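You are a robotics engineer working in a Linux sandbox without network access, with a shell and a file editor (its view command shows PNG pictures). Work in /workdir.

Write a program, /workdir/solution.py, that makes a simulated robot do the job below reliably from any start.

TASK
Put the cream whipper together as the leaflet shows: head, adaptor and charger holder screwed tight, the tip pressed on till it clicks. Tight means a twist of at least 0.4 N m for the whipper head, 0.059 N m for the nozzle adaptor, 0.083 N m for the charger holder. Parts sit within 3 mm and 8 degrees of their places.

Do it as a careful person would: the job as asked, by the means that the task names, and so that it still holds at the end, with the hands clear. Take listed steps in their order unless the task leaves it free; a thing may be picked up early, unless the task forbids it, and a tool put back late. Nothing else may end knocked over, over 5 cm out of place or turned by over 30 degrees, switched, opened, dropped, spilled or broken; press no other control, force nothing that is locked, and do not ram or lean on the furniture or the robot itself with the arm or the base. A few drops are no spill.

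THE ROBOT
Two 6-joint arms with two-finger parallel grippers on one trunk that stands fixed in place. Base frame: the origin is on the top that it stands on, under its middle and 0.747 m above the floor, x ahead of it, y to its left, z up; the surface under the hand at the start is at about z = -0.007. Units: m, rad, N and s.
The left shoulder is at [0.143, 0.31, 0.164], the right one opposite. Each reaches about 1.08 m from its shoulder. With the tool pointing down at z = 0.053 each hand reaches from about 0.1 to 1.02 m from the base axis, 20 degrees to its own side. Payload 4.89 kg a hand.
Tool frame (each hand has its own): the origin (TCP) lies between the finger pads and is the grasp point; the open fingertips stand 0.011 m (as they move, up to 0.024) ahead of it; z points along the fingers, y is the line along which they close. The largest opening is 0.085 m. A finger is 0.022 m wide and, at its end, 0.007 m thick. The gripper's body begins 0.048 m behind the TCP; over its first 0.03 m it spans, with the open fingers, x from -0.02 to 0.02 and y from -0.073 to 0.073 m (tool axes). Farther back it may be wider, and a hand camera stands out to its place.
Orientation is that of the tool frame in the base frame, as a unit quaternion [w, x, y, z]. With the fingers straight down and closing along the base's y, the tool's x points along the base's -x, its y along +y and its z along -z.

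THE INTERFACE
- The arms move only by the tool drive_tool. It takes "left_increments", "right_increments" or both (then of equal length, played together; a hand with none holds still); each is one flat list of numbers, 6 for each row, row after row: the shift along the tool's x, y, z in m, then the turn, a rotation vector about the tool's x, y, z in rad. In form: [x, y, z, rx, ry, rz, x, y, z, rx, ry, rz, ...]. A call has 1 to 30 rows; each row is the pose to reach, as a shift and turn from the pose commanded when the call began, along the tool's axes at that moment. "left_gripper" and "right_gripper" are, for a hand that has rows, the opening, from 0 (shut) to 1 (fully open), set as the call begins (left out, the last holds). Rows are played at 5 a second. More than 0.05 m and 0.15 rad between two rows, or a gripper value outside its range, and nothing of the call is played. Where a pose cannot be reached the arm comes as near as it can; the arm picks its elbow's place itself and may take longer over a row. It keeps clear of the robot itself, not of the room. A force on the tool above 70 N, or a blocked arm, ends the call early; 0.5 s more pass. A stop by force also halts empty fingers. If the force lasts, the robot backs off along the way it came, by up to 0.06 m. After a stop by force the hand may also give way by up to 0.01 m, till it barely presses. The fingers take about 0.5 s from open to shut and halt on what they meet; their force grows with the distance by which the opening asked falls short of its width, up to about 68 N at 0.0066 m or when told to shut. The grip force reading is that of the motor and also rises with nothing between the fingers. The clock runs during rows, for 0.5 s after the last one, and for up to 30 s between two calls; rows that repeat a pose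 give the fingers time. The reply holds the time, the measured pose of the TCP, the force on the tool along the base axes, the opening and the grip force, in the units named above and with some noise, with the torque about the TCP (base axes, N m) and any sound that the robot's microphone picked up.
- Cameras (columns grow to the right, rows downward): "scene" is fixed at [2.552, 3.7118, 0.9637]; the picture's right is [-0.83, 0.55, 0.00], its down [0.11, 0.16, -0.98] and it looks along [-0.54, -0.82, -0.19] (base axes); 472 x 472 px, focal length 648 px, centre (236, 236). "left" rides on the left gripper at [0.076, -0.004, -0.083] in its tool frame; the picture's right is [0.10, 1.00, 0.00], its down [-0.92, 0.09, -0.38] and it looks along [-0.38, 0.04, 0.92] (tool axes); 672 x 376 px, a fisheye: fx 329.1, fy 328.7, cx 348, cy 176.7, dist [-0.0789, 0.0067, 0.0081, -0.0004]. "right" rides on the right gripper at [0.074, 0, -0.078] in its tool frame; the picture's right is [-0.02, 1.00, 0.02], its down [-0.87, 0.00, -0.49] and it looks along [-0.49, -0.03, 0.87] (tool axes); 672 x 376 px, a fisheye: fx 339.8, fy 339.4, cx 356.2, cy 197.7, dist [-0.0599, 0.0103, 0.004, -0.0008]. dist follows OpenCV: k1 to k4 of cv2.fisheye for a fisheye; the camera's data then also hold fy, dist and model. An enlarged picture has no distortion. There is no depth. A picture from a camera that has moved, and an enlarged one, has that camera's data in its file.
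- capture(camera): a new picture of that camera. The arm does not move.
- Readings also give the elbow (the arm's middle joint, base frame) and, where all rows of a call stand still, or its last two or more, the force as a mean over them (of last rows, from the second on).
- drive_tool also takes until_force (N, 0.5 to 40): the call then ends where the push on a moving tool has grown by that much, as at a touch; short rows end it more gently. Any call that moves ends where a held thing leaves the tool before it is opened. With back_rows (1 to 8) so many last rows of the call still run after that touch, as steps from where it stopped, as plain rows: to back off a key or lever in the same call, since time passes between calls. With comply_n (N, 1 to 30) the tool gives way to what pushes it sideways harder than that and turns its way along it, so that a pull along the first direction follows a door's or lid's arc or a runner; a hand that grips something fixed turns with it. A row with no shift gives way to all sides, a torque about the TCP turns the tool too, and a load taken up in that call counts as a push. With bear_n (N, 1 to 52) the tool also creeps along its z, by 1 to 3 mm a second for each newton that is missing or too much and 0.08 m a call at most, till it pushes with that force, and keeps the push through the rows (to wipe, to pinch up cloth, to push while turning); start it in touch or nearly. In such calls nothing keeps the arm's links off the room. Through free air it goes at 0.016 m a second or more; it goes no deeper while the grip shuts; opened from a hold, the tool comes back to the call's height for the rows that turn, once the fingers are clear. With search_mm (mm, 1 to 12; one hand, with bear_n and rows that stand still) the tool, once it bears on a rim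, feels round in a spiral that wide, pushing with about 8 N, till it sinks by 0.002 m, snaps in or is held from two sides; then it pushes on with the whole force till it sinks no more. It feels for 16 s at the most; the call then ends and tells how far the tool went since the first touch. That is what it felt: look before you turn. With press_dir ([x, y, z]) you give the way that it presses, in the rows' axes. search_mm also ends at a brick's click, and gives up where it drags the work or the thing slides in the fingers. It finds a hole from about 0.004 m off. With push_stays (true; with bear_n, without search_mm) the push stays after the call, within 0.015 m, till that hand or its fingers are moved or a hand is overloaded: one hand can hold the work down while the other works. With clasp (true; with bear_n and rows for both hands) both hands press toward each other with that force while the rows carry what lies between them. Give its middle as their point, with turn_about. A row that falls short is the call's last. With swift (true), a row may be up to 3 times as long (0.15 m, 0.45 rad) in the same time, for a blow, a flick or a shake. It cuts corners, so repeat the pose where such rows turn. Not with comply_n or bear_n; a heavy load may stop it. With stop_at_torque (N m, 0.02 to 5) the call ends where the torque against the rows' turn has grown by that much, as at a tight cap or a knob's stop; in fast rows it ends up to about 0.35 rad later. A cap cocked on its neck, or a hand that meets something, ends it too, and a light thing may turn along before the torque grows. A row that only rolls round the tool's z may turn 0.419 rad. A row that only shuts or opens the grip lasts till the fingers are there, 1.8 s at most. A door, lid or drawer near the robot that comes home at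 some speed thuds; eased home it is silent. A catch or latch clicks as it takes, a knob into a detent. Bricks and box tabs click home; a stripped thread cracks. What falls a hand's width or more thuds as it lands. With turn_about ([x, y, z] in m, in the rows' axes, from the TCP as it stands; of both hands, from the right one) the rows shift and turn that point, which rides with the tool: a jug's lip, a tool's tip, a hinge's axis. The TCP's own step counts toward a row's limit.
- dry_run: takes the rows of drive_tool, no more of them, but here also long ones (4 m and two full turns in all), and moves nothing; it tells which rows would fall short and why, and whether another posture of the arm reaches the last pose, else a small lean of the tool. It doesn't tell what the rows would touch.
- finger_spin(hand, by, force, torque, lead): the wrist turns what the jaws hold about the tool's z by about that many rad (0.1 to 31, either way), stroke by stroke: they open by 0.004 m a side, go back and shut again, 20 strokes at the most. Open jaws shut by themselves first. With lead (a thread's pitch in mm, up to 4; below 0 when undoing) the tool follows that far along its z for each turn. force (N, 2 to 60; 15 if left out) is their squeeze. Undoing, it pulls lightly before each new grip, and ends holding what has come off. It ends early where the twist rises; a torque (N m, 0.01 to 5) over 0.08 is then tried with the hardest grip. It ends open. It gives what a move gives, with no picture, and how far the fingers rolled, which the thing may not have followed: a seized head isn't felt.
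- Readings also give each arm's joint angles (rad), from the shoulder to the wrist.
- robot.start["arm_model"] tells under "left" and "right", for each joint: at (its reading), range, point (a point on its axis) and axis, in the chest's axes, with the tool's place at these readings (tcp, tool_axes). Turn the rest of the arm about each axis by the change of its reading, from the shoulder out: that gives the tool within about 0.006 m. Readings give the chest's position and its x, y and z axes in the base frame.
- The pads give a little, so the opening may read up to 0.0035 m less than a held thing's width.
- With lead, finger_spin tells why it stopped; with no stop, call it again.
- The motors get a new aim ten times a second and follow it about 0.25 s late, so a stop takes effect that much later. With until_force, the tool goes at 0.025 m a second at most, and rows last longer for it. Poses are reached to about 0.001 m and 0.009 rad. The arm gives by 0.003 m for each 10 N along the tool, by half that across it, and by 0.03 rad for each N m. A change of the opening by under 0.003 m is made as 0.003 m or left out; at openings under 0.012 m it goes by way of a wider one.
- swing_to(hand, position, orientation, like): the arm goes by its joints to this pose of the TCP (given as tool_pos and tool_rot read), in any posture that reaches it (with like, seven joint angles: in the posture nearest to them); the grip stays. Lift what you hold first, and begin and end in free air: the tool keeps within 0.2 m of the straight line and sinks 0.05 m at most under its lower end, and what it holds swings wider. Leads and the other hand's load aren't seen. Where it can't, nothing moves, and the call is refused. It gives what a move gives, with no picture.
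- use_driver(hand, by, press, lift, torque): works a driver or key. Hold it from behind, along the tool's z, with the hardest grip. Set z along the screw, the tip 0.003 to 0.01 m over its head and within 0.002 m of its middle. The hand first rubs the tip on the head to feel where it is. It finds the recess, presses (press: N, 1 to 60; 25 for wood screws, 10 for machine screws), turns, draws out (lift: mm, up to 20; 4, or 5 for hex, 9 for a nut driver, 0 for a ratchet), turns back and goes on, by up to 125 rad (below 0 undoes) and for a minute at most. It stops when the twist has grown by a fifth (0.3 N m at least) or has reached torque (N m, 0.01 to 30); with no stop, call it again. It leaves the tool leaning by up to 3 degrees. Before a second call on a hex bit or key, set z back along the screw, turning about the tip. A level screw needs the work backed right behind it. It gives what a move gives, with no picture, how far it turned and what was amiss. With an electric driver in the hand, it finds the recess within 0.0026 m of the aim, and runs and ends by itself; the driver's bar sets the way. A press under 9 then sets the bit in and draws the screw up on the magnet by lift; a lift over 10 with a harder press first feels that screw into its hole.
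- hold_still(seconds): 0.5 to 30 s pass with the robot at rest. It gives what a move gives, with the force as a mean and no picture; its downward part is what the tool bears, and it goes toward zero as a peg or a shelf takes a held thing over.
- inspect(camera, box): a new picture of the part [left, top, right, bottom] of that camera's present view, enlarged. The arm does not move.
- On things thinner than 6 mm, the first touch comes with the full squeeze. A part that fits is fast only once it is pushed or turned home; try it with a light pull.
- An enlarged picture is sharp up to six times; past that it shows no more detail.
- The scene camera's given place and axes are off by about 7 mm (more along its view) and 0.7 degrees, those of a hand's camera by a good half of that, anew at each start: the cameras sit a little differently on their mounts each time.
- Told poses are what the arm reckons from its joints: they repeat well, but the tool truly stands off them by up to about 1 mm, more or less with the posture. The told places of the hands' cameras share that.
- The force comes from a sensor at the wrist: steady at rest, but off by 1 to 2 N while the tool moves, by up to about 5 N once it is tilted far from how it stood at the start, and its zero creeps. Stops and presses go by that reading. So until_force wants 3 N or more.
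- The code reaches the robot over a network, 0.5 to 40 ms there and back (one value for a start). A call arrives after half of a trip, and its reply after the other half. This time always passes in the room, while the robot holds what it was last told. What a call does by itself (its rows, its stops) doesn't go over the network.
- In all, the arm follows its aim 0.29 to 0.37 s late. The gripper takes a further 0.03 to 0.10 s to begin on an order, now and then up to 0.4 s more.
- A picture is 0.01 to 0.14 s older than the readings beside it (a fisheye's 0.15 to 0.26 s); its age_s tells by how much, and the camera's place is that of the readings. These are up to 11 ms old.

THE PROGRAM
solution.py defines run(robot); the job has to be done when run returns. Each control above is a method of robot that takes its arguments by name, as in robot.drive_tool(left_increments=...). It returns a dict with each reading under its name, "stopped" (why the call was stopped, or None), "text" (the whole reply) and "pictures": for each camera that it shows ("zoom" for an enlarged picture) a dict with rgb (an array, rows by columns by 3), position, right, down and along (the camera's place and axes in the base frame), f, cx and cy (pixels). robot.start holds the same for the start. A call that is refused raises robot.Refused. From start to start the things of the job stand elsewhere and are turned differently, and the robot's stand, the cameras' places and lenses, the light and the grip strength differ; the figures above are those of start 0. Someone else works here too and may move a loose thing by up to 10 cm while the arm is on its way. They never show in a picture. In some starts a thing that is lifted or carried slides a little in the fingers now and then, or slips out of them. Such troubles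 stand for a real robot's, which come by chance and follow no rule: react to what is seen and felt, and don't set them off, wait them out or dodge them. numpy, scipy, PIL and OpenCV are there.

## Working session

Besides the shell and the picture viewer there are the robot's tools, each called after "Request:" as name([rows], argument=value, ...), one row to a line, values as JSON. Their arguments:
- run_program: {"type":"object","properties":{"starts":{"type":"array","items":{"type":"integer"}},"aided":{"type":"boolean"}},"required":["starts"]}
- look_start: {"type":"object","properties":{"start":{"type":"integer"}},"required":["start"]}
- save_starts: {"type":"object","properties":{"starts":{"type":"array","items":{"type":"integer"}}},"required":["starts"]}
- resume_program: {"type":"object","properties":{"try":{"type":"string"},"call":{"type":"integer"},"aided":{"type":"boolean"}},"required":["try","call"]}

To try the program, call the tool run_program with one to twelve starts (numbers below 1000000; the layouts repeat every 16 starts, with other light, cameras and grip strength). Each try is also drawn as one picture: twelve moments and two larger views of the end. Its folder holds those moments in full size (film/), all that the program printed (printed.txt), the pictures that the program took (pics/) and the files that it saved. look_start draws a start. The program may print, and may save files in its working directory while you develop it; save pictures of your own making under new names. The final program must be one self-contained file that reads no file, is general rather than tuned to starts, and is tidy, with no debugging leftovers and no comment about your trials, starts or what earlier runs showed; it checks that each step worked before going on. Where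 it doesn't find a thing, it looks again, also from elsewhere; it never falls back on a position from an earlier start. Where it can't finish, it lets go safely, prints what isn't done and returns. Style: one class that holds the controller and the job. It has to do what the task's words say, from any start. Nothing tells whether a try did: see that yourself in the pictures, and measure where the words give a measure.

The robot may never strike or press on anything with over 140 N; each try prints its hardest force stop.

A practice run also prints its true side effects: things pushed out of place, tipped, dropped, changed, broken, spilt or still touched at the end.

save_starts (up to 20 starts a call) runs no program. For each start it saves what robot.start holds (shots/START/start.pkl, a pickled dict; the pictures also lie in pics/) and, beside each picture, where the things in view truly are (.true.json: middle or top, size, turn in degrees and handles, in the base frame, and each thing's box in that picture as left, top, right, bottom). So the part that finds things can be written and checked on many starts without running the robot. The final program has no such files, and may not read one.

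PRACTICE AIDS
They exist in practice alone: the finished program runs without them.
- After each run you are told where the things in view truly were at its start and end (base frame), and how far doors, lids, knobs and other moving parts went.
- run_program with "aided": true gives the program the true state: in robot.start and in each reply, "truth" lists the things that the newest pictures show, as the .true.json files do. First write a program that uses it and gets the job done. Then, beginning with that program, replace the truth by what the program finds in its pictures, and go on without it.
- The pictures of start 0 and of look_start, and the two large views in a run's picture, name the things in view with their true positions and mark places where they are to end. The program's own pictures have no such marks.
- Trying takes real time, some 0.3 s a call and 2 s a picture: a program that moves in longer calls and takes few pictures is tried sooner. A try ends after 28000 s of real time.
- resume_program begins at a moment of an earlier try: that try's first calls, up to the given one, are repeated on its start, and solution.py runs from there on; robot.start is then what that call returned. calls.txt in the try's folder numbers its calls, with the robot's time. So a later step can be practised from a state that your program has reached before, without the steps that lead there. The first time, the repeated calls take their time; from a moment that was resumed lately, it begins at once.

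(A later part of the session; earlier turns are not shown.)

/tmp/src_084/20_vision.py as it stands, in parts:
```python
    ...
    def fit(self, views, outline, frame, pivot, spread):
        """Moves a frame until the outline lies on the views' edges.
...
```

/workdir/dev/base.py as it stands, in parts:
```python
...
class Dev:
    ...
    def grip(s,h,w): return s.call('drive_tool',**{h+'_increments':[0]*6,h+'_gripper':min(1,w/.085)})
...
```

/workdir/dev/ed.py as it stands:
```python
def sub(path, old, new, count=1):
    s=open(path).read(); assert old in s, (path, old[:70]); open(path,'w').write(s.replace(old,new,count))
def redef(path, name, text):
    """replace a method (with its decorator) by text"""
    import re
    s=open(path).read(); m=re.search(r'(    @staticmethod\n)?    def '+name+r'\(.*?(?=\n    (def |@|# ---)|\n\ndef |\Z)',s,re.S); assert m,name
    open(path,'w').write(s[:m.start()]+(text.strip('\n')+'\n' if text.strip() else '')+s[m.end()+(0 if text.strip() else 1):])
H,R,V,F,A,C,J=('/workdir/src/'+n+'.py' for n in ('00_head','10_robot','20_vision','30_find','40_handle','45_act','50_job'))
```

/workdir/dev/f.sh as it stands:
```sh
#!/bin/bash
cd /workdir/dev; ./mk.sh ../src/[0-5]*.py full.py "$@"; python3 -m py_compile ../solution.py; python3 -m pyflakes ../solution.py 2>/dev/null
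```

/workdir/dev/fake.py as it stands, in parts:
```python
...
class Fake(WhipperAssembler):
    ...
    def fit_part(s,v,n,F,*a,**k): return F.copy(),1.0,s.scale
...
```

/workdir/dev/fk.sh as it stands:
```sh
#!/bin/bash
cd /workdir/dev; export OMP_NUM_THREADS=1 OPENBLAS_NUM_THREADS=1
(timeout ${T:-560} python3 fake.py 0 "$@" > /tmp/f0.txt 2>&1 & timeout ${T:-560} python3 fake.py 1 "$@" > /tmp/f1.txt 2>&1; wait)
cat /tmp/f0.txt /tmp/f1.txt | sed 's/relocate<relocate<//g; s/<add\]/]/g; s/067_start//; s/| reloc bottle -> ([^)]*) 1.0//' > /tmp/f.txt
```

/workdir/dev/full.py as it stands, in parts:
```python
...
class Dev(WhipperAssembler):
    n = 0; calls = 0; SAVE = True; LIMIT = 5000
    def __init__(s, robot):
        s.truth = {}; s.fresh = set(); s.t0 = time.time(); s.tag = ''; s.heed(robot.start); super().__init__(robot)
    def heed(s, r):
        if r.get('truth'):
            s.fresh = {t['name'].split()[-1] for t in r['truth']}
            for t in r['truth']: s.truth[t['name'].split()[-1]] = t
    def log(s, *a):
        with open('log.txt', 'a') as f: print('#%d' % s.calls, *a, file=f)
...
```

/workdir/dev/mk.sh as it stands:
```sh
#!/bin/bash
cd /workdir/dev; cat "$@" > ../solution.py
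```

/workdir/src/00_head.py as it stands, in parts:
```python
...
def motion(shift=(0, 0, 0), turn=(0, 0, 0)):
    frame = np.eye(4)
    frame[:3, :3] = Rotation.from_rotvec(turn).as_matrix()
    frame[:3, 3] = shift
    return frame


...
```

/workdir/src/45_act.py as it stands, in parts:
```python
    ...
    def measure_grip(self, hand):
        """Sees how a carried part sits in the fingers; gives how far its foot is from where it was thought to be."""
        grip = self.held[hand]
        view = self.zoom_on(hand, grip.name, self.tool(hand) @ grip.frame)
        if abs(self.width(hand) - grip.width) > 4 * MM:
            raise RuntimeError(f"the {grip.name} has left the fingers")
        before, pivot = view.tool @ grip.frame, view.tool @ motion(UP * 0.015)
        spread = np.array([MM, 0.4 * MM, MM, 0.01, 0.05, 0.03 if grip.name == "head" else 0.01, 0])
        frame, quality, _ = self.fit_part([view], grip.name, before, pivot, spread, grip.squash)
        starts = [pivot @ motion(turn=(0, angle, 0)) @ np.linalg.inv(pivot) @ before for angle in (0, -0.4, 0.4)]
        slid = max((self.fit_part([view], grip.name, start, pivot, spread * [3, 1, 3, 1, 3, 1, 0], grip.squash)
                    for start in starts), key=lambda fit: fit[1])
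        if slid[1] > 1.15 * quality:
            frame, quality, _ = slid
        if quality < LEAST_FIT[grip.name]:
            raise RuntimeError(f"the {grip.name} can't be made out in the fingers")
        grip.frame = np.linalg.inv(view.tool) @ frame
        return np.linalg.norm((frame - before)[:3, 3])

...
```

```bash
cd /workdir/dev; cat > /tmp/e.py <<'EOF'
exec(open('/workdir/dev/ed.py').read())
sub(C,'''        starts = [pivot @ motion(turn=(0, angle, 0)) @ np.linalg.inv(pivot) @ before for angle in (0, -0.4, 0.4)]
        slid = max((self.fit_part([view], grip.name, start, pivot, spread * [3, 1, 3, 1, 3, 1, 0], grip.squash)
                    for start in starts), key=lambda fit: fit[1])
        if slid[1] > 1.15 * quality:
''','''        slid = self.fit_part([view], grip.name, before, pivot, spread * [3, 1, 3, 1, 3, 1, 0], grip.squash)
        if slid[1] > 1.2 * quality:
''')
EOF
python3 /tmp/e.py; cat fake.py | head -150; rm -f /tmp/S*.pkl; T=540 ./fk.sh 0 0; cat /tmp/f.txt | cut -c1-260
```

```text
"""kinematic stand-in for the robot: exercises planning and control flow only"""
exec(open('/workdir/dev/worlds.py').read())
import traceback
def mm(v): return '(' + ' '.join('%.0f' % (x * 1e3) for x in np.ravel(v)) + ')'
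class Fake(WhipperAssembler):
    def __init__(s,w,seed=0,slip=0.0,force=None):
        super().__init__(SimpleNamespace(start=pickle.load(open('/workdir/shots/0/start.pkl','rb'))))
        s.__dict__.update(world(w)); s.true=dict(s.parts); s.rng=np.random.default_rng(seed); s.slip=slip; s.events=[]; s.calls=0; s.between={h:0 for h in HANDS}; s.force=dict(force or {}); s.worst=1
        for h in HANDS: s.put(h,s.solve(h,pose(LOOKOUT*MIRROR[h],-UP,(-1,0,0)))[0])
    def put(s,h,q):
        F=s.skeleton(h,q)[0][0]; s.reading[h+'_joint angles']=np.insert(q,2,0); s.reading[h+'_tool_pos']=F[:3,3]; s.reading[h+'_tool_rot']=np.roll(Rotation.from_matrix(F[:3,:3]).as_quat(),1)
    def call(s,control,**k):
        global JOINT_LOW,JOINT_HIGH
        s.calls+=1
        if control=='drive_tool':
            h='left' if 'left_increments' in k else 'right'; T=s.tool(h); A=motion(k.get('turn_about',(0,0,0)))
            if h+'_gripper' in k:
                w=k[h+'_gripper']*OPEN; s.reading[h+'_grip_width']=max(w,s.between[h])
                if w>s.between[h]: s.between[h]=0
            keep=JOINT_LOW,JOINT_HIGH; JOINT_LOW=JOINT_LOW-[.2,.2,.1,.2,.3,.07]; JOINT_HIGH=JOINT_HIGH+[.2,.2,.05,.2,.3,.07]
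            for row in np.reshape(k[h+'_increments'],(-1,6)):
                F=T@A@motion(row[:3],row[3:])@np.linalg.inv(A); Q=[q for f in (1,-1) for q in s.solve(h,F,f) if not np.isnan(q[0])]
                q=min(Q,key=lambda q:np.abs(q-s.joints(h)).max()) if Q else None
                if q is None or np.abs(q-s.joints(h)).max()>.7: s.events.append('UNREACH '+'<'.join(f.name for f in traceback.extract_stack()[::-1][2:6])); break
                s.put(h,q)
            JOINT_LOW,JOINT_HIGH=keep
            if 'stop_at_torque' in k: s.turns=getattr(s,'turns',0)+1; return {'stopped':s.turns%8==0,'text':''}
        return {'stopped':None,'text':'stopped'}
    def grasp(s,h,n,carried=False):
        s.between[h]=s.span(n,s.tool(h))*(.45 if n=='gasket' else 1); super().grasp(h,n,carried)
        if carried: s.will=s.rng.random()<s.slip or n in s.force
    def release(s,h):
        n=s.held[h].name; super().release(h); s.true[n]=s.parts[n].copy()
        if traceback.extract_stack()[-2].name in('put_down','recover'):
            F=s.parts[n]; c=np.r_[s.middle(n,F)[:2],s.table]; z=F[2,2]
            up={'gasket':np.sign(z+1e-3),'head':1 if z>.7 else -1 if z<-.7 else 0}.get(n,np.round(z*.55))
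            if up: s.true[n]=pose(c+UP*(up<0)*s.length('valve port' if n=='head' else n),UP*up,np.cross(F[:3,1],UP*up) if abs(F[2,1])<.7 else F[:3,0])
    def follow(s,h,route):
        g=s.held[h]
        if g and g.carried and s.will:
            s.will=False; route=route[:max(3,int(len(route)*s.rng.uniform(.1,.95)))]; super().follow(h,route); n=g.name
            s.drop(n,s.tool(h)[:3,3]); s.between[h]=0; s.reading[h+'_grip_width']=0; raise RuntimeError('slip')
        super().follow(h,route)
    def drop(s,n,at):
        kinds={}
        for a in s.attitudes(n): kinds.setdefault(tuple(a[2,:3].round(2)),[]).append(a)
        if n=='gasket': kinds={k:v for k,v in kinds.items() if abs(k[2])>.99}
        elif n!='head': kinds={k:v for k,v in kinds.items() if abs(k[2])<.1}
        if n in s.force: kinds={k:v for k,v in kinds.items() if abs(k[2]-s.force[n])<.2}
        L=s.leaflet[:,:3].reshape(22,17,3); LF=pose(L[0,0],UP,L[0,-1]-L[0,0]); ext=seen_from(LF,L[-1,-1]); b=np.vstack([MAST,s.surroundings([n])])
        for _ in range(200):
            p=np.r_[at[:2],s.table]+heading(s.rng.uniform(0,7))*s.rng.uniform(.01,.18)
            A=list(kinds.values())[s.rng.integers(len(kinds))]; A=A[s.rng.integers(len(A))]
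            def gap(p): a=s.part_balls(n,shifted(A,p)); return (np.linalg.norm(a[:,None,:3]-b[:,:3],axis=2)-a[:,3:]-b[:,3]).min()
            x,y,_=seen_from(LF,p)
            if x>-.01 and -.05<y/ext[1]<1.05:
                p=p-LF[:3,0]*x
                while gap(p)<-.004: p=p-LF[:3,0]*.002
                p=p-LF[:3,0]*s.rng.uniform(0,.06)
            if gap(p)>-.004 and s.on_map(s.edge_distance,p)>.01 and (s.floor(s.part_balls(n,shifted(A,p))[:,:3])==s.table).all() and all(p@w<d for w,d in s.walls): break
        F=shifted(A,p); s.force.pop(n,0); s.true[n]=F; s.events.append('slip %s %s up=%s gap %.0f'%(n,mm(p[:2]),F[2,:3].round(1),gap(p)*1e3))
    def touch(s,h,d,speed=0):
        who=traceback.extract_stack()[-2].name
        s.lower(h,s.foot_above(h,1) if who=='set_on' else d-{'feel_top':.005,'put_down':.004,'settle':.005,'recover':0,'drag':.006}[who]); return True
    def twist(s,h): return 1.0*bool(s.held[h])
    def zoom(s,h,p,r): s.calls+=1; return SimpleNamespace(tool=s.tool(h))
    def look(s,h): s.calls+=1; return SimpleNamespace(tool=s.tool(h))
    def rule_out(s,v,b): pass
    def fit_part(s,v,n,F,*a,**k): return F.copy(),1.0,s.scale
    def sightings(s,n,V):
        p=np.r_[s.middle(n,s.true[n])[:2],s.table]; return [p] if np.linalg.norm((V[0].tool[:3,3]-p)[:2])<.4 else []
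    def recognise(s,n,V,p): return s.true[n].copy(),1.0*(np.linalg.norm((s.middle(n,s.true[n])-p)[:2])<.025),s.scale
    def relocate(s,n,spots=None):
        s.events.append('reloc '+n); super().relocate(n,spots); s.events[-1]+=' -> %s %.1f'%(mm(s.parts[n][:2,3]),s.parts[n][2,2])
    def drag(s,n):
        h,T,sh=c=s.choose_drag(n) or (None,)*3; s.choose_drag=lambda n: h and c
        try: super().drag(n)
        finally: del s.choose_drag
        s.true[n]=shifted(s.true[n],sh*.7); s.events.insert(-1,'drag %s lean %.0f'%(mm(sh[:2]),np.degrees(np.arccos(-T[2,2]))))
    def choose_site(s):
        t=time.time(); r=super().choose_site(); s.events.append('site %s %s %.0fs'%(r and s.helper,r and mm(s.site[:2]),time.time()-t)); return r
    def report(s,e):
        if not isinstance(e,RuntimeError): raise e
        if str(e)!='slip': s.events.append('!! %s [%s]'%(e,'<'.join(f.name for f in traceback.extract_tb(e.__traceback__)[::-1][:-1])))
    def job(s):
        ok=all(s.persist(s.add,n) for n in PARTS[1:]); return s.persist(s.clear_away) and ok
def trial(w,seed=0,slip=0.0,force=None):
    m=Fake(w,seed,slip,force); t=time.time(); ok=m.job(); ev=[(k,len(list(g))) for k,g in itertools.groupby(m.events)]
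    print(w,seed,'OK' if ok else 'FAILED',m.calls,'calls %.0fs'%(time.time()-t),'|',' | '.join(k+(' x%d'%n if n>1 else '') for k,n in ev),flush=True); return m
def brief(m): return ' | '.join(k+(' x%d'%n if n>1 else '') for k,n in [(k,len(list(g))) for k,g in itertools.groupby([e for e in m.events if not re.fullmatch('reloc \\w+|site .*',e)])]).replace('relocate<relocate<','').replace('<add]',']')
def setup(w,n,seed,force=None):
    m=Fake(w,seed,0,force); f=f'/tmp/S{w}.pkl'
    if not os.path.exists(f): m.choose_site(); pickle.dump({k:getattr(m,k) for k in ('helper','worker','site','hold')},open(f,'wb'))
    m.__dict__.update(pickle.load(open(f,'rb'))); at=m.parts[n][:3,3]+(m.site-m.parts[n][:3,3])*m.rng.uniform()
    if n!='bottle':
        m.note('bottle',pose(m.site))
        for k in PARTS[1:PARTS.index(n)]:
            m.note(k,pose(m.seat(k,2),UP,heading(m.rng.uniform(0,7)))); m.fitted[k]=np.linalg.inv(m.parts['bottle'])@m.parts[k]
        m.put(m.worker,m.parking(m.worker)); m.put(m.helper,m.hold); m.grasp(m.helper,'bottle'); m.true=dict(m.parts)
    m.drop(n,at); m.parts[n]=m.true[n].copy(); return m
def case(w,n,seed,force=None):
    m=setup(w,n,seed,force); t=time.time(); ok=m.persist(m.add,n) if n!='bottle' else m.persist(m.arrange)
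    print('OK' if ok else 'FAILED',w.replace('067_start',''),seed,'%.0fs'%(time.time()-t),brief(m),flush=True); return m
if __name__=='__main__' and len(sys.argv)>3 and sys.argv[3]=='cases':
    ATTEMPTS=5; names=sys.argv[4].split(',') if len(sys.argv)>4 else PARTS
    for i in range(int(sys.argv[2])+int(sys.argv[1]),10**6,2):
        r=np.random.default_rng(i); case(ALL[r.integers(len(ALL))],names[r.integers(len(names))],i)
elif __name__=='__main__' and len(sys.argv)>1:
    part,seed,slip=int(sys.argv[1]),int(sys.argv[2]),float(sys.argv[3])
    for i,w in enumerate(ALL):
        if i%2==part: trial(w,seed+i,slip,eval(sys.argv[4]) if len(sys.argv)>4 else None)
0 0 OK 428 calls 22s | site right (205 -35) 6s  | reloc tip -> (364 147) -0.0 | reloc tip -> (415 210) 1.0
3 2 OK 431 calls 26s | site left (345 140) 10s  | reloc head -> (135 -70) 1.0 | reloc tip -> (415 -175) 1.0
7 4 OK 406 calls 19s | site left (205 35) 6s  | reloc tip -> (345 -175) 1.0
9 6 OK 405 calls 20s | site left (205 35) 6s  | reloc tip -> (310 -280) 1.0
12 8 OK 466 calls 34s | site left (135 -105) 8s  | reloc gasket -> (485 -210) 1.0 | reloc charger -> (533 -274) -0.0 | reloc tip -> (275 -175) 1.0
96 10 OK 377 calls 16s | site right (240 0) 6s 
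99 12 OK 459 calls 30s | site left (345 140) 11s  | reloc head -> (135 -70) 1.0 | reloc tip -> (434 -252) -0.0 | reloc tip -> (380 -175) 1.0
101 14 OK 458 calls 30s | site left (205 35) 11s  | reloc gasket -> (485 -245) 1.0 | reloc tip -> (401 -175) 0.0 | reloc tip -> (310 -140) 1.0
103 16 OK 377 calls 16s | site left (205 35) 6s 
105 18 OK 403 calls 20s | site left (205 35) 6s  | reloc tip -> (380 -280) 1.0
108 20 OK 410 calls 35s | site left (135 -105) 6s  | reloc gasket -> (520 -245) 1.0
1 1 OK 379 calls 22s | site right (450 -105) 13s 
4 3 OK 374 calls 32s | site left (205 35) 22s 
8 5 OK 377 calls 17s | site right (450 -70) 8s 
11 7 OK 404 calls 30s | site left (205 35) 16s  | reloc gasket -> (100 -140) 1.0
14 9 OK 483 calls 30s | site left (275 70) 8s  | reloc head -> (205 -35) 1.0 | reloc head -> (205 -70) 1.0 | reloc adaptor -> (225 -63) -0.0 | reloc tip -> (114 -134) 0.0
98 11 OK 405 calls 22s | site right (380 -210) 10s  | reloc tip -> (170 0) 1.0
100 13 OK 373 calls 40s | site left (205 35) 31s 
102 15 OK 402 calls 19s | site left (345 70) 5s  | reloc tip -> (411 -189) 0.0
104 17 OK 397 calls 47s | site right (450 -70) 35s  | reloc adaptor -> (215 87) 0.0
107 19 OK 433 calls 31s | site left (205 35) 15s  | reloc gasket -> (135 -140) 1.0 | reloc tip -> (415 -280) 1.0
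110 21 OK 459 calls 25s | site left (275 70) 6s  | reloc head -> (205 -35) 1.0 | reloc head -> (205 -70) 1.0 | reloc tip -> (122 -138) -0.0
```

```bash
cd /workdir/dev; sed -i 's/LIMIT = 5000/LIMIT = 6000/' full.py; ./f.sh; rm -rf /tmp/src_085; cp -r ../src /tmp/src_085; df -h /workdir | tail -1; (T=2400 ./fk.sh 0 cases > /dev/null 2>&1 &)
```

```text
/dev/vda        252G  4.4G   77G   6% /
```

Request:
run_program(starts=[160,161,162,163,167,169,170,171,172,173,174,175], aided=true)

```text
start 160: the program ran to its end; ended at 2589 s after 1263 calls; force stops 0; side effects: none; picture: runs/085_start160/film.png
truly, at the start (base frame, m): whipper bottle middle [0.237, 0.254, 0.055], turned 110.0 degrees; head gasket middle [0.381, 0.367, -0.002], turned 44.0 degrees; valve piston middle [0.094, 0.23, 0.004], turned -58.0 degrees; gas charger middle [0.301, 0.168, 0.024], turned -29.0 degrees; whipper head middle [0.528, 0.337, 0.013], turned 60.0 degrees; nozzle adaptor middle [0.35, 0.117, 0.003], turned -27.0 degrees; charger holder middle [0.402, 0.275, 0.006], turned -10.0 degrees; leaflet middle [0.508, -0.038, 0.13], turned -145.0 degrees
truly, at the end (base frame, m): whipper bottle middle [0.207, 0.074, 0.055], turned 42.0 degrees; gas charger middle [0.192, 0.069, 0.161], turned 2.0 degrees; whipper head middle [0.21, 0.062, 0.124], turned -164.0 degrees; nozzle adaptor middle [0.222, 0.078, 0.15], turned -3.0 degrees; charger holder middle [0.402, 0.277, 0.006], turned 80.0 degrees; piping tip middle [0.024, 0.121, 0.001], turned -152.0 degrees
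Not done: holder, tip not fitted.

start 161: the program ran to its end; ended at 1256 s after 641 calls; force stops 0; side effects: none; picture: runs/085_start161/film.png
truly, at the start (base frame, m): whipper bottle middle [0.195, 0.161, 0.063], turned 116.0 degrees; head gasket middle [0.233, 0.067, 0.002], turned -128.0 degrees; valve piston middle [0.311, 0.137, 0.009], turned -35.0 degrees; gas charger middle [0.202, 0.001, 0.03], turned 1.0 degrees; whipper head middle [0.356, 0.236, 0.019], turned 43.0 degrees; nozzle adaptor middle [0.471, 0.062, 0.008], turned 171.0 degrees; charger holder middle [0.459, 0.143, 0.011], turned -126.0 degrees; piping tip middle [0.246, -0.069, 0.006], turned 174.0 degrees; leaflet middle [0.646, 0.035, 0.126], turned -94.0 degrees; grey drying board middle [0.357, -0.152, 0.005], turned -72.0 degrees
truly, at the end (base frame, m): whipper bottle middle [0.448, -0.102, 0.063], turned 153.0 degrees; valve piston middle [0.461, -0.091, 0.158], turned -6.0 degrees; gas charger middle [0.437, -0.113, 0.176], turned 70.0 degrees; whipper head middle [0.457, -0.111, 0.137], turned -138.0 degrees; nozzle adaptor middle [0.461, -0.09, 0.164], turned -22.0 degrees; charger holder middle [0.436, -0.113, 0.182], turned -135.0 degrees; piping tip middle [0.461, -0.09, 0.196], turned 42.0 degrees
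The whipper is put together.

start 162: the program ran to its end; ended at 1071 s after 532 calls; force stops 0; side effects: none; picture: runs/085_start162/film.png
truly, at the start (base frame, m): whipper bottle middle [0.174, -0.05, 0.055], turned 169.0 degrees; head gasket middle [0.218, 0.086, -0.001], turned 171.0 degrees; valve piston middle [0.472, 0.073, 0.005], turned -18.0 degrees; gas charger middle [0.291, 0.095, 0.024], turned -32.0 degrees; whipper head middle [0.392, 0.113, 0.014], turned -67.0 degrees; nozzle adaptor middle [0.106, 0.025, 0.003], turned -166.0 degrees; charger holder middle [0.251, 0.317, 0.006], turned 2.0 degrees; piping tip middle [0.243, -0.054, 0.002], turned 50.0 degrees; leaflet middle [0.616, 0.045, 0.135], turned -85.0 degrees; grey drying board middle [0.341, -0.067, 0.001], turned -56.0 degrees
truly, at the end (base frame, m): whipper bottle middle [0.344, -0.139, 0.055], turned 95.0 degrees; head gasket middle [0.218, 0.086, -0.001], turned 171.0 degrees; valve piston middle [0.472, 0.073, 0.005], turned -18.0 degrees; gas charger middle [0.291, 0.095, 0.024], turned -32.0 degrees; whipper head middle [0.392, 0.113, 0.014], turned -67.0 degrees; nozzle adaptor middle [0.106, 0.025, 0.003], turned -166.0 degrees; charger holder middle [0.251, 0.317, 0.006], turned 2.0 degrees; piping tip middle [0.243, -0.054, 0.002], turned 50.0 degrees
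Not done: gasket, head, piston, adaptor, charger, holder, tip not fitted.

start 163: the program ran to its end; ended at 1310 s after 648 calls; force stops 0; side effects: none; picture: runs/085_start163/film.png
truly, at the start (base frame, m): whipper bottle middle [0.232, -0.325, 0.061], turned -85.0 degrees; head gasket middle [0.225, 0.058, 0.004], turned 64.0 degrees; valve piston middle [0.59, -0.388, 0.01], turned 132.0 degrees; gas charger middle [0.372, -0.143, 0.03], turned -156.0 degrees; whipper head middle [0.141, -0.187, 0.019], turned -71.0 degrees; nozzle adaptor middle [0.327, -0.203, 0.009], turned -111.0 degrees; charger holder middle [0.236, -0.103, 0.012], turned -125.0 degrees; piping tip middle [0.315, -0.3, 0.007], turned -33.0 degrees; leaflet middle [0.584, -0.06, 0.136], turned -51.0 degrees; grey drying board middle [0.492, -0.38, 0.027], turned -53.0 degrees
truly, at the end (base frame, m): whipper bottle middle [0.342, 0.14, 0.061], turned -28.0 degrees; head gasket middle [0.342, 0.14, 0.12], turned 15.0 degrees; valve piston middle [0.345, 0.156, 0.15], turned -174.0 degrees; gas charger middle [0.338, 0.125, 0.167], turned -104.0 degrees; whipper head middle [0.353, 0.137, 0.13], turned -102.0 degrees; nozzle adaptor middle [0.345, 0.155, 0.155], turned 97.0 degrees; charger holder middle [0.339, 0.125, 0.172], turned 111.0 degrees; piping tip middle [0.345, 0.155, 0.184], turned -16.0 degrees
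The whipper is put together.

start 167: the program ran to its end; ended at 1428 s after 746 calls; force stops 0; side effects: none; picture: runs/085_start167/film.png
truly, at the start (base frame, m): whipper bottle middle [0.231, -0.258, 0.063], turned -58.0 degrees; head gasket middle [0.349, -0.381, 0.004], turned -174.0 degrees; valve piston middle [0.402, -0.291, 0.01], turned -25.0 degrees; gas charger middle [0.325, -0.2, 0.031], turned 157.0 degrees; whipper head middle [0.235, -0.118, 0.019], turned -47.0 degrees; nozzle adaptor middle [0.417, -0.489, 0.009], turned -105.0 degrees; charger holder middle [0.106, -0.14, 0.012], turned 107.0 degrees; piping tip middle [0.374, -0.262, 0.007], turned -119.0 degrees; leaflet middle [0.537, 0.004, 0.132], turned -46.0 degrees; grey drying board middle [0.535, -0.372, 0.007], turned 12.0 degrees
truly, at the end (base frame, m): whipper bottle middle [0.2, 0.042, 0.063], turned -51.0 degrees; head gasket middle [0.2, 0.042, 0.126], turned -65.0 degrees; valve piston middle [0.193, 0.026, 0.157], turned -16.0 degrees; gas charger middle [0.206, 0.056, 0.175], turned -154.0 degrees; whipper head middle [0.188, 0.047, 0.136], turned 67.0 degrees; nozzle adaptor middle [0.193, 0.026, 0.163], turned 96.0 degrees; charger holder middle [0.206, 0.056, 0.181], turned 21.0 degrees; piping tip middle [0.193, 0.026, 0.193], turned -140.0 degrees
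The whipper is put together.

start 169: the program ran to its end; ended at 1361 s after 725 calls; force stops 0; side effects: none; picture: runs/085_start169/film.png
truly, at the start (base frame, m): whipper bottle middle [0.316, -0.28, 0.059], turned -36.0 degrees; head gasket middle [0.128, -0.074, 0.002], turned -95.0 degrees; valve piston middle [0.283, -0.209, 0.008], turned 10.0 degrees; gas charger middle [0.573, -0.317, 0.028], turned 153.0 degrees; whipper head middle [0.228, -0.192, 0.017], turned -52.0 degrees; nozzle adaptor middle [0.337, -0.514, 0.007], turned -84.0 degrees; charger holder middle [0.364, -0.104, 0.01], turned 106.0 degrees; piping tip middle [0.269, -0.133, 0.005], turned 95.0 degrees; leaflet middle [0.499, -0.031, 0.131], turned -46.0 degrees; grey drying board middle [0.412, -0.472, 0.005], turned -45.0 degrees
truly, at the end (base frame, m): whipper bottle middle [0.203, 0.037, 0.059], turned 9.0 degrees; head gasket middle [0.203, 0.037, 0.118], turned -155.0 degrees; valve piston middle [0.191, 0.048, 0.147], turned 86.0 degrees; gas charger middle [0.214, 0.026, 0.164], turned -94.0 degrees; whipper head middle [0.211, 0.045, 0.127], turned -45.0 degrees; nozzle adaptor middle [0.192, 0.048, 0.153], turned -142.0 degrees; charger holder middle [0.214, 0.026, 0.17], turned 8.0 degrees; piping tip middle [0.192, 0.048, 0.182], turned -31.0 degrees
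The whipper is put together.

start 170: the program ran to its end; ended at 1912 s after 964 calls; force stops 0; side effects: none; picture: runs/085_start170/film.png
truly, at the start (base frame, m): whipper bottle middle [0.318, -0.26, 0.059], turned -171.0 degrees; head gasket middle [0.12, -0.099, 0.001], turned -61.0 degrees; valve piston middle [0.31, -0.411, 0.007], turned 106.0 degrees; gas charger middle [0.405, -0.499, 0.027], turned -178.0 degrees; whipper head middle [0.161, -0.247, 0.016], turned 75.0 degrees; nozzle adaptor middle [0.045, -0.147, 0.006], turned 97.0 degrees; charger holder middle [0.312, -0.11, 0.009], turned -76.0 degrees; piping tip middle [0.354, -0.495, 0.004], turned 161.0 degrees; leaflet middle [0.55, -0.105, 0.124], turned -62.0 degrees; grey drying board middle [0.363, -0.359, 0.004], turned -13.0 degrees
truly, at the end (base frame, m): whipper bottle middle [0.206, 0.033, 0.059], turned -111.0 degrees; head gasket middle [0.207, 0.034, 0.12], turned -93.0 degrees; gas charger middle [0.219, 0.042, 0.168], turned -120.0 degrees; whipper head middle [0.199, 0.043, 0.13], turned 34.0 degrees; nozzle adaptor middle [0.193, 0.024, 0.157], turned -27.0 degrees; charger holder middle [0.219, 0.042, 0.174], turned -31.0 degrees; piping tip middle [0.193, 0.024, 0.187], turned -141.0 degrees
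The whipper is put together.

start 171: the program ran to its end; ended at 1389 s after 674 calls; force stops 0; side effects: none; picture: runs/085_start171/film.png
truly, at the start (base frame, m): whipper bottle middle [0.381, -0.519, 0.063], turned 163.0 degrees; head gasket middle [0.138, -0.193, 0.004], turned 2.0 degrees; valve piston middle [0.244, -0.372, 0.01], turned 175.0 degrees; gas charger middle [0.259, -0.31, 0.031], turned 62.0 degrees; whipper head middle [0.33, -0.274, 0.02], turned -19.0 degrees; nozzle adaptor middle [0.597, -0.329, 0.009], turned 172.0 degrees; charger holder middle [0.28, -0.144, 0.012], turned 22.0 degrees; piping tip middle [0.52, -0.273, 0.007], turned -26.0 degrees; leaflet middle [0.532, -0.011, 0.125], turned -52.0 degrees
truly, at the end (base frame, m): whipper bottle middle [0.202, 0.037, 0.063], turned -171.0 degrees; head gasket middle [0.203, 0.038, 0.125], turned 46.0 degrees; valve piston middle [0.186, 0.033, 0.157], turned -173.0 degrees; gas charger middle [0.218, 0.04, 0.174], turned 85.0 degrees; whipper head middle [0.2, 0.049, 0.135], turned 12.0 degrees; nozzle adaptor middle [0.186, 0.034, 0.162], turned 58.0 degrees; charger holder middle [0.218, 0.04, 0.18], turned 150.0 degrees; piping tip middle [0.186, 0.034, 0.193], turned -140.0 degrees
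The whipper is put together.

start 172: the program ran to its end; ended at 1479 s after 773 calls; force stops 0; side effects: none; picture: runs/085_start172/film.png
truly, at the start (base frame, m): whipper bottle middle [0.195, -0.038, 0.054], turned 43.0 degrees; head gasket middle [0.066, -0.265, -0.004], turned -152.0 degrees; valve piston middle [0.294, -0.141, 0.003], turned -95.0 degrees; gas charger middle [0.127, -0.29, 0.0], turned 161.0 degrees; whipper head middle [0.231, -0.122, 0.012], turned 124.0 degrees; nozzle adaptor middle [0.372, -0.181, 0.001], turned -72.0 degrees; charger holder middle [0.195, -0.212, 0.004], turned -73.0 degrees; piping tip middle [0.334, -0.202, 0.0], turned 141.0 degrees; leaflet middle [0.473, 0.029, 0.117], turned -32.0 degrees; grey drying board middle [0.407, -0.31, -0.001], turned -57.0 degrees
truly, at the end (base frame, m): whipper bottle middle [0.135, -0.104, 0.054], turned 38.0 degrees; head gasket middle [0.135, -0.103, 0.115], turned -23.0 degrees; valve piston middle [0.15, -0.097, 0.145], turned -55.0 degrees; gas charger middle [0.12, -0.11, 0.162], turned 110.0 degrees; whipper head middle [0.14, -0.115, 0.124], turned -156.0 degrees; nozzle adaptor middle [0.15, -0.097, 0.151], turned 68.0 degrees; charger holder middle [0.121, -0.11, 0.168], turned 124.0 degrees; piping tip middle [0.15, -0.097, 0.181], turned 7.0 degrees
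The whipper is put together.

start 173: the program ran to its end; ended at 1692 s after 855 calls; force stops 1, the hardest at 70 N; side effects: none; picture: runs/085_start173/film.png
truly, at the start (base frame, m): whipper bottle middle [0.319, -0.37, 0.059], turned -122.0 degrees; head gasket middle [0.392, -0.142, 0.001], turned -123.0 degrees; valve piston middle [0.266, -0.394, 0.007], turned -127.0 degrees; gas charger middle [0.371, -0.28, 0.027], turned -166.0 degrees; whipper head middle [0.439, -0.257, 0.016], turned -125.0 degrees; nozzle adaptor middle [0.266, -0.248, 0.006], turned 28.0 degrees; charger holder middle [0.212, -0.151, 0.009], turned 152.0 degrees; piping tip middle [0.342, -0.524, 0.004], turned -175.0 degrees; leaflet middle [0.49, 0.02, 0.124], turned -34.0 degrees
truly, at the end (base frame, m): whipper bottle middle [0.24, -0.071, 0.059], turned -46.0 degrees; whipper head middle [0.231, -0.079, 0.131], turned 131.0 degrees; nozzle adaptor middle [0.251, -0.084, 0.157], turned 161.0 degrees; charger holder middle [0.23, -0.059, 0.175], turned 143.0 degrees; piping tip middle [0.251, -0.083, 0.188], turned -100.0 degrees
The whipper is put together.

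start 174: the program ran to its end; ended at 1350 s after 690 calls; force stops 0; side effects: none; picture: runs/085_start174/film.png
truly, at the start (base frame, m): whipper bottle middle [0.216, -0.394, 0.06], turned 61.0 degrees; head gasket middle [0.29, -0.233, -0.003], turned 30.0 degrees; valve piston middle [0.305, -0.288, 0.004], turned 162.0 degrees; gas charger middle [0.364, -0.353, 0.026], turned -48.0 degrees; whipper head middle [0.22, -0.007, 0.014], turned -84.0 degrees; nozzle adaptor middle [0.141, -0.208, 0.002], turned -158.0 degrees; charger holder middle [0.112, -0.109, 0.005], turned 123.0 degrees; piping tip middle [0.052, -0.285, 0.0], turned 5.0 degrees; leaflet middle [0.494, -0.139, 0.12], turned -49.0 degrees; grey drying board middle [0.419, -0.336, 0.0], turned -29.0 degrees
truly, at the end (base frame, m): whipper bottle middle [0.274, 0.07, 0.06], turned 110.0 degrees; head gasket middle [0.275, 0.069, 0.126], turned 58.0 degrees; valve piston middle [0.287, 0.057, 0.159], turned -137.0 degrees; gas charger middle [0.262, 0.081, 0.178], turned 83.0 degrees; whipper head middle [0.265, 0.06, 0.136], turned 137.0 degrees; nozzle adaptor middle [0.287, 0.057, 0.165], turned 102.0 degrees; charger holder middle [0.262, 0.081, 0.184], turned 69.0 degrees; piping tip middle [0.287, 0.057, 0.197], turned -41.0 degrees
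The whipper is put together.

start 175: the program ran to its end; ended at 2365 s after 1261 calls; force stops 0; side effects: whipper bottle is still touched; whipper tip is still touched; picture: runs/085_start175/film.png
truly, at the start (base frame, m): whipper bottle middle [0.252, -0.029, 0.055], turned 156.0 degrees; head gasket middle [0.366, 0.275, -0.003], turned -7.0 degrees; valve piston middle [0.381, -0.22, 0.003], turned -132.0 degrees; gas charger middle [0.146, -0.111, 0.023], turned -2.0 degrees; whipper head middle [0.346, 0.087, 0.012], turned -116.0 degrees; nozzle adaptor middle [0.401, 0.097, 0.002], turned -77.0 degrees; charger holder middle [0.469, 0.204, 0.005], turned -172.0 degrees; piping tip middle [0.357, 0.0, 0.0], turned -20.0 degrees; leaflet middle [0.645, 0.063, 0.119], turned -104.0 degrees; grey drying board middle [0.305, -0.178, 0.0], turned -88.0 degrees
truly, at the end (base frame, m): whipper bottle middle [0.252, -0.027, 0.055], turned 140.0 degrees; whipper head middle [0.246, -0.038, 0.126], turned 155.0 degrees; nozzle adaptor middle [0.267, -0.034, 0.153], turned -74.0 degrees; charger holder middle [0.237, -0.021, 0.17], turned -135.0 degrees; piping tip middle [0.257, -0.031, 0.711], turned -39.0 degrees; grey drying board middle [0.305, -0.178, 0.0], turned -88.0 degrees; leaflet middle [0.645, 0.063, 0.119], turned -104.0 degrees
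Not done: tip not fitted.
```

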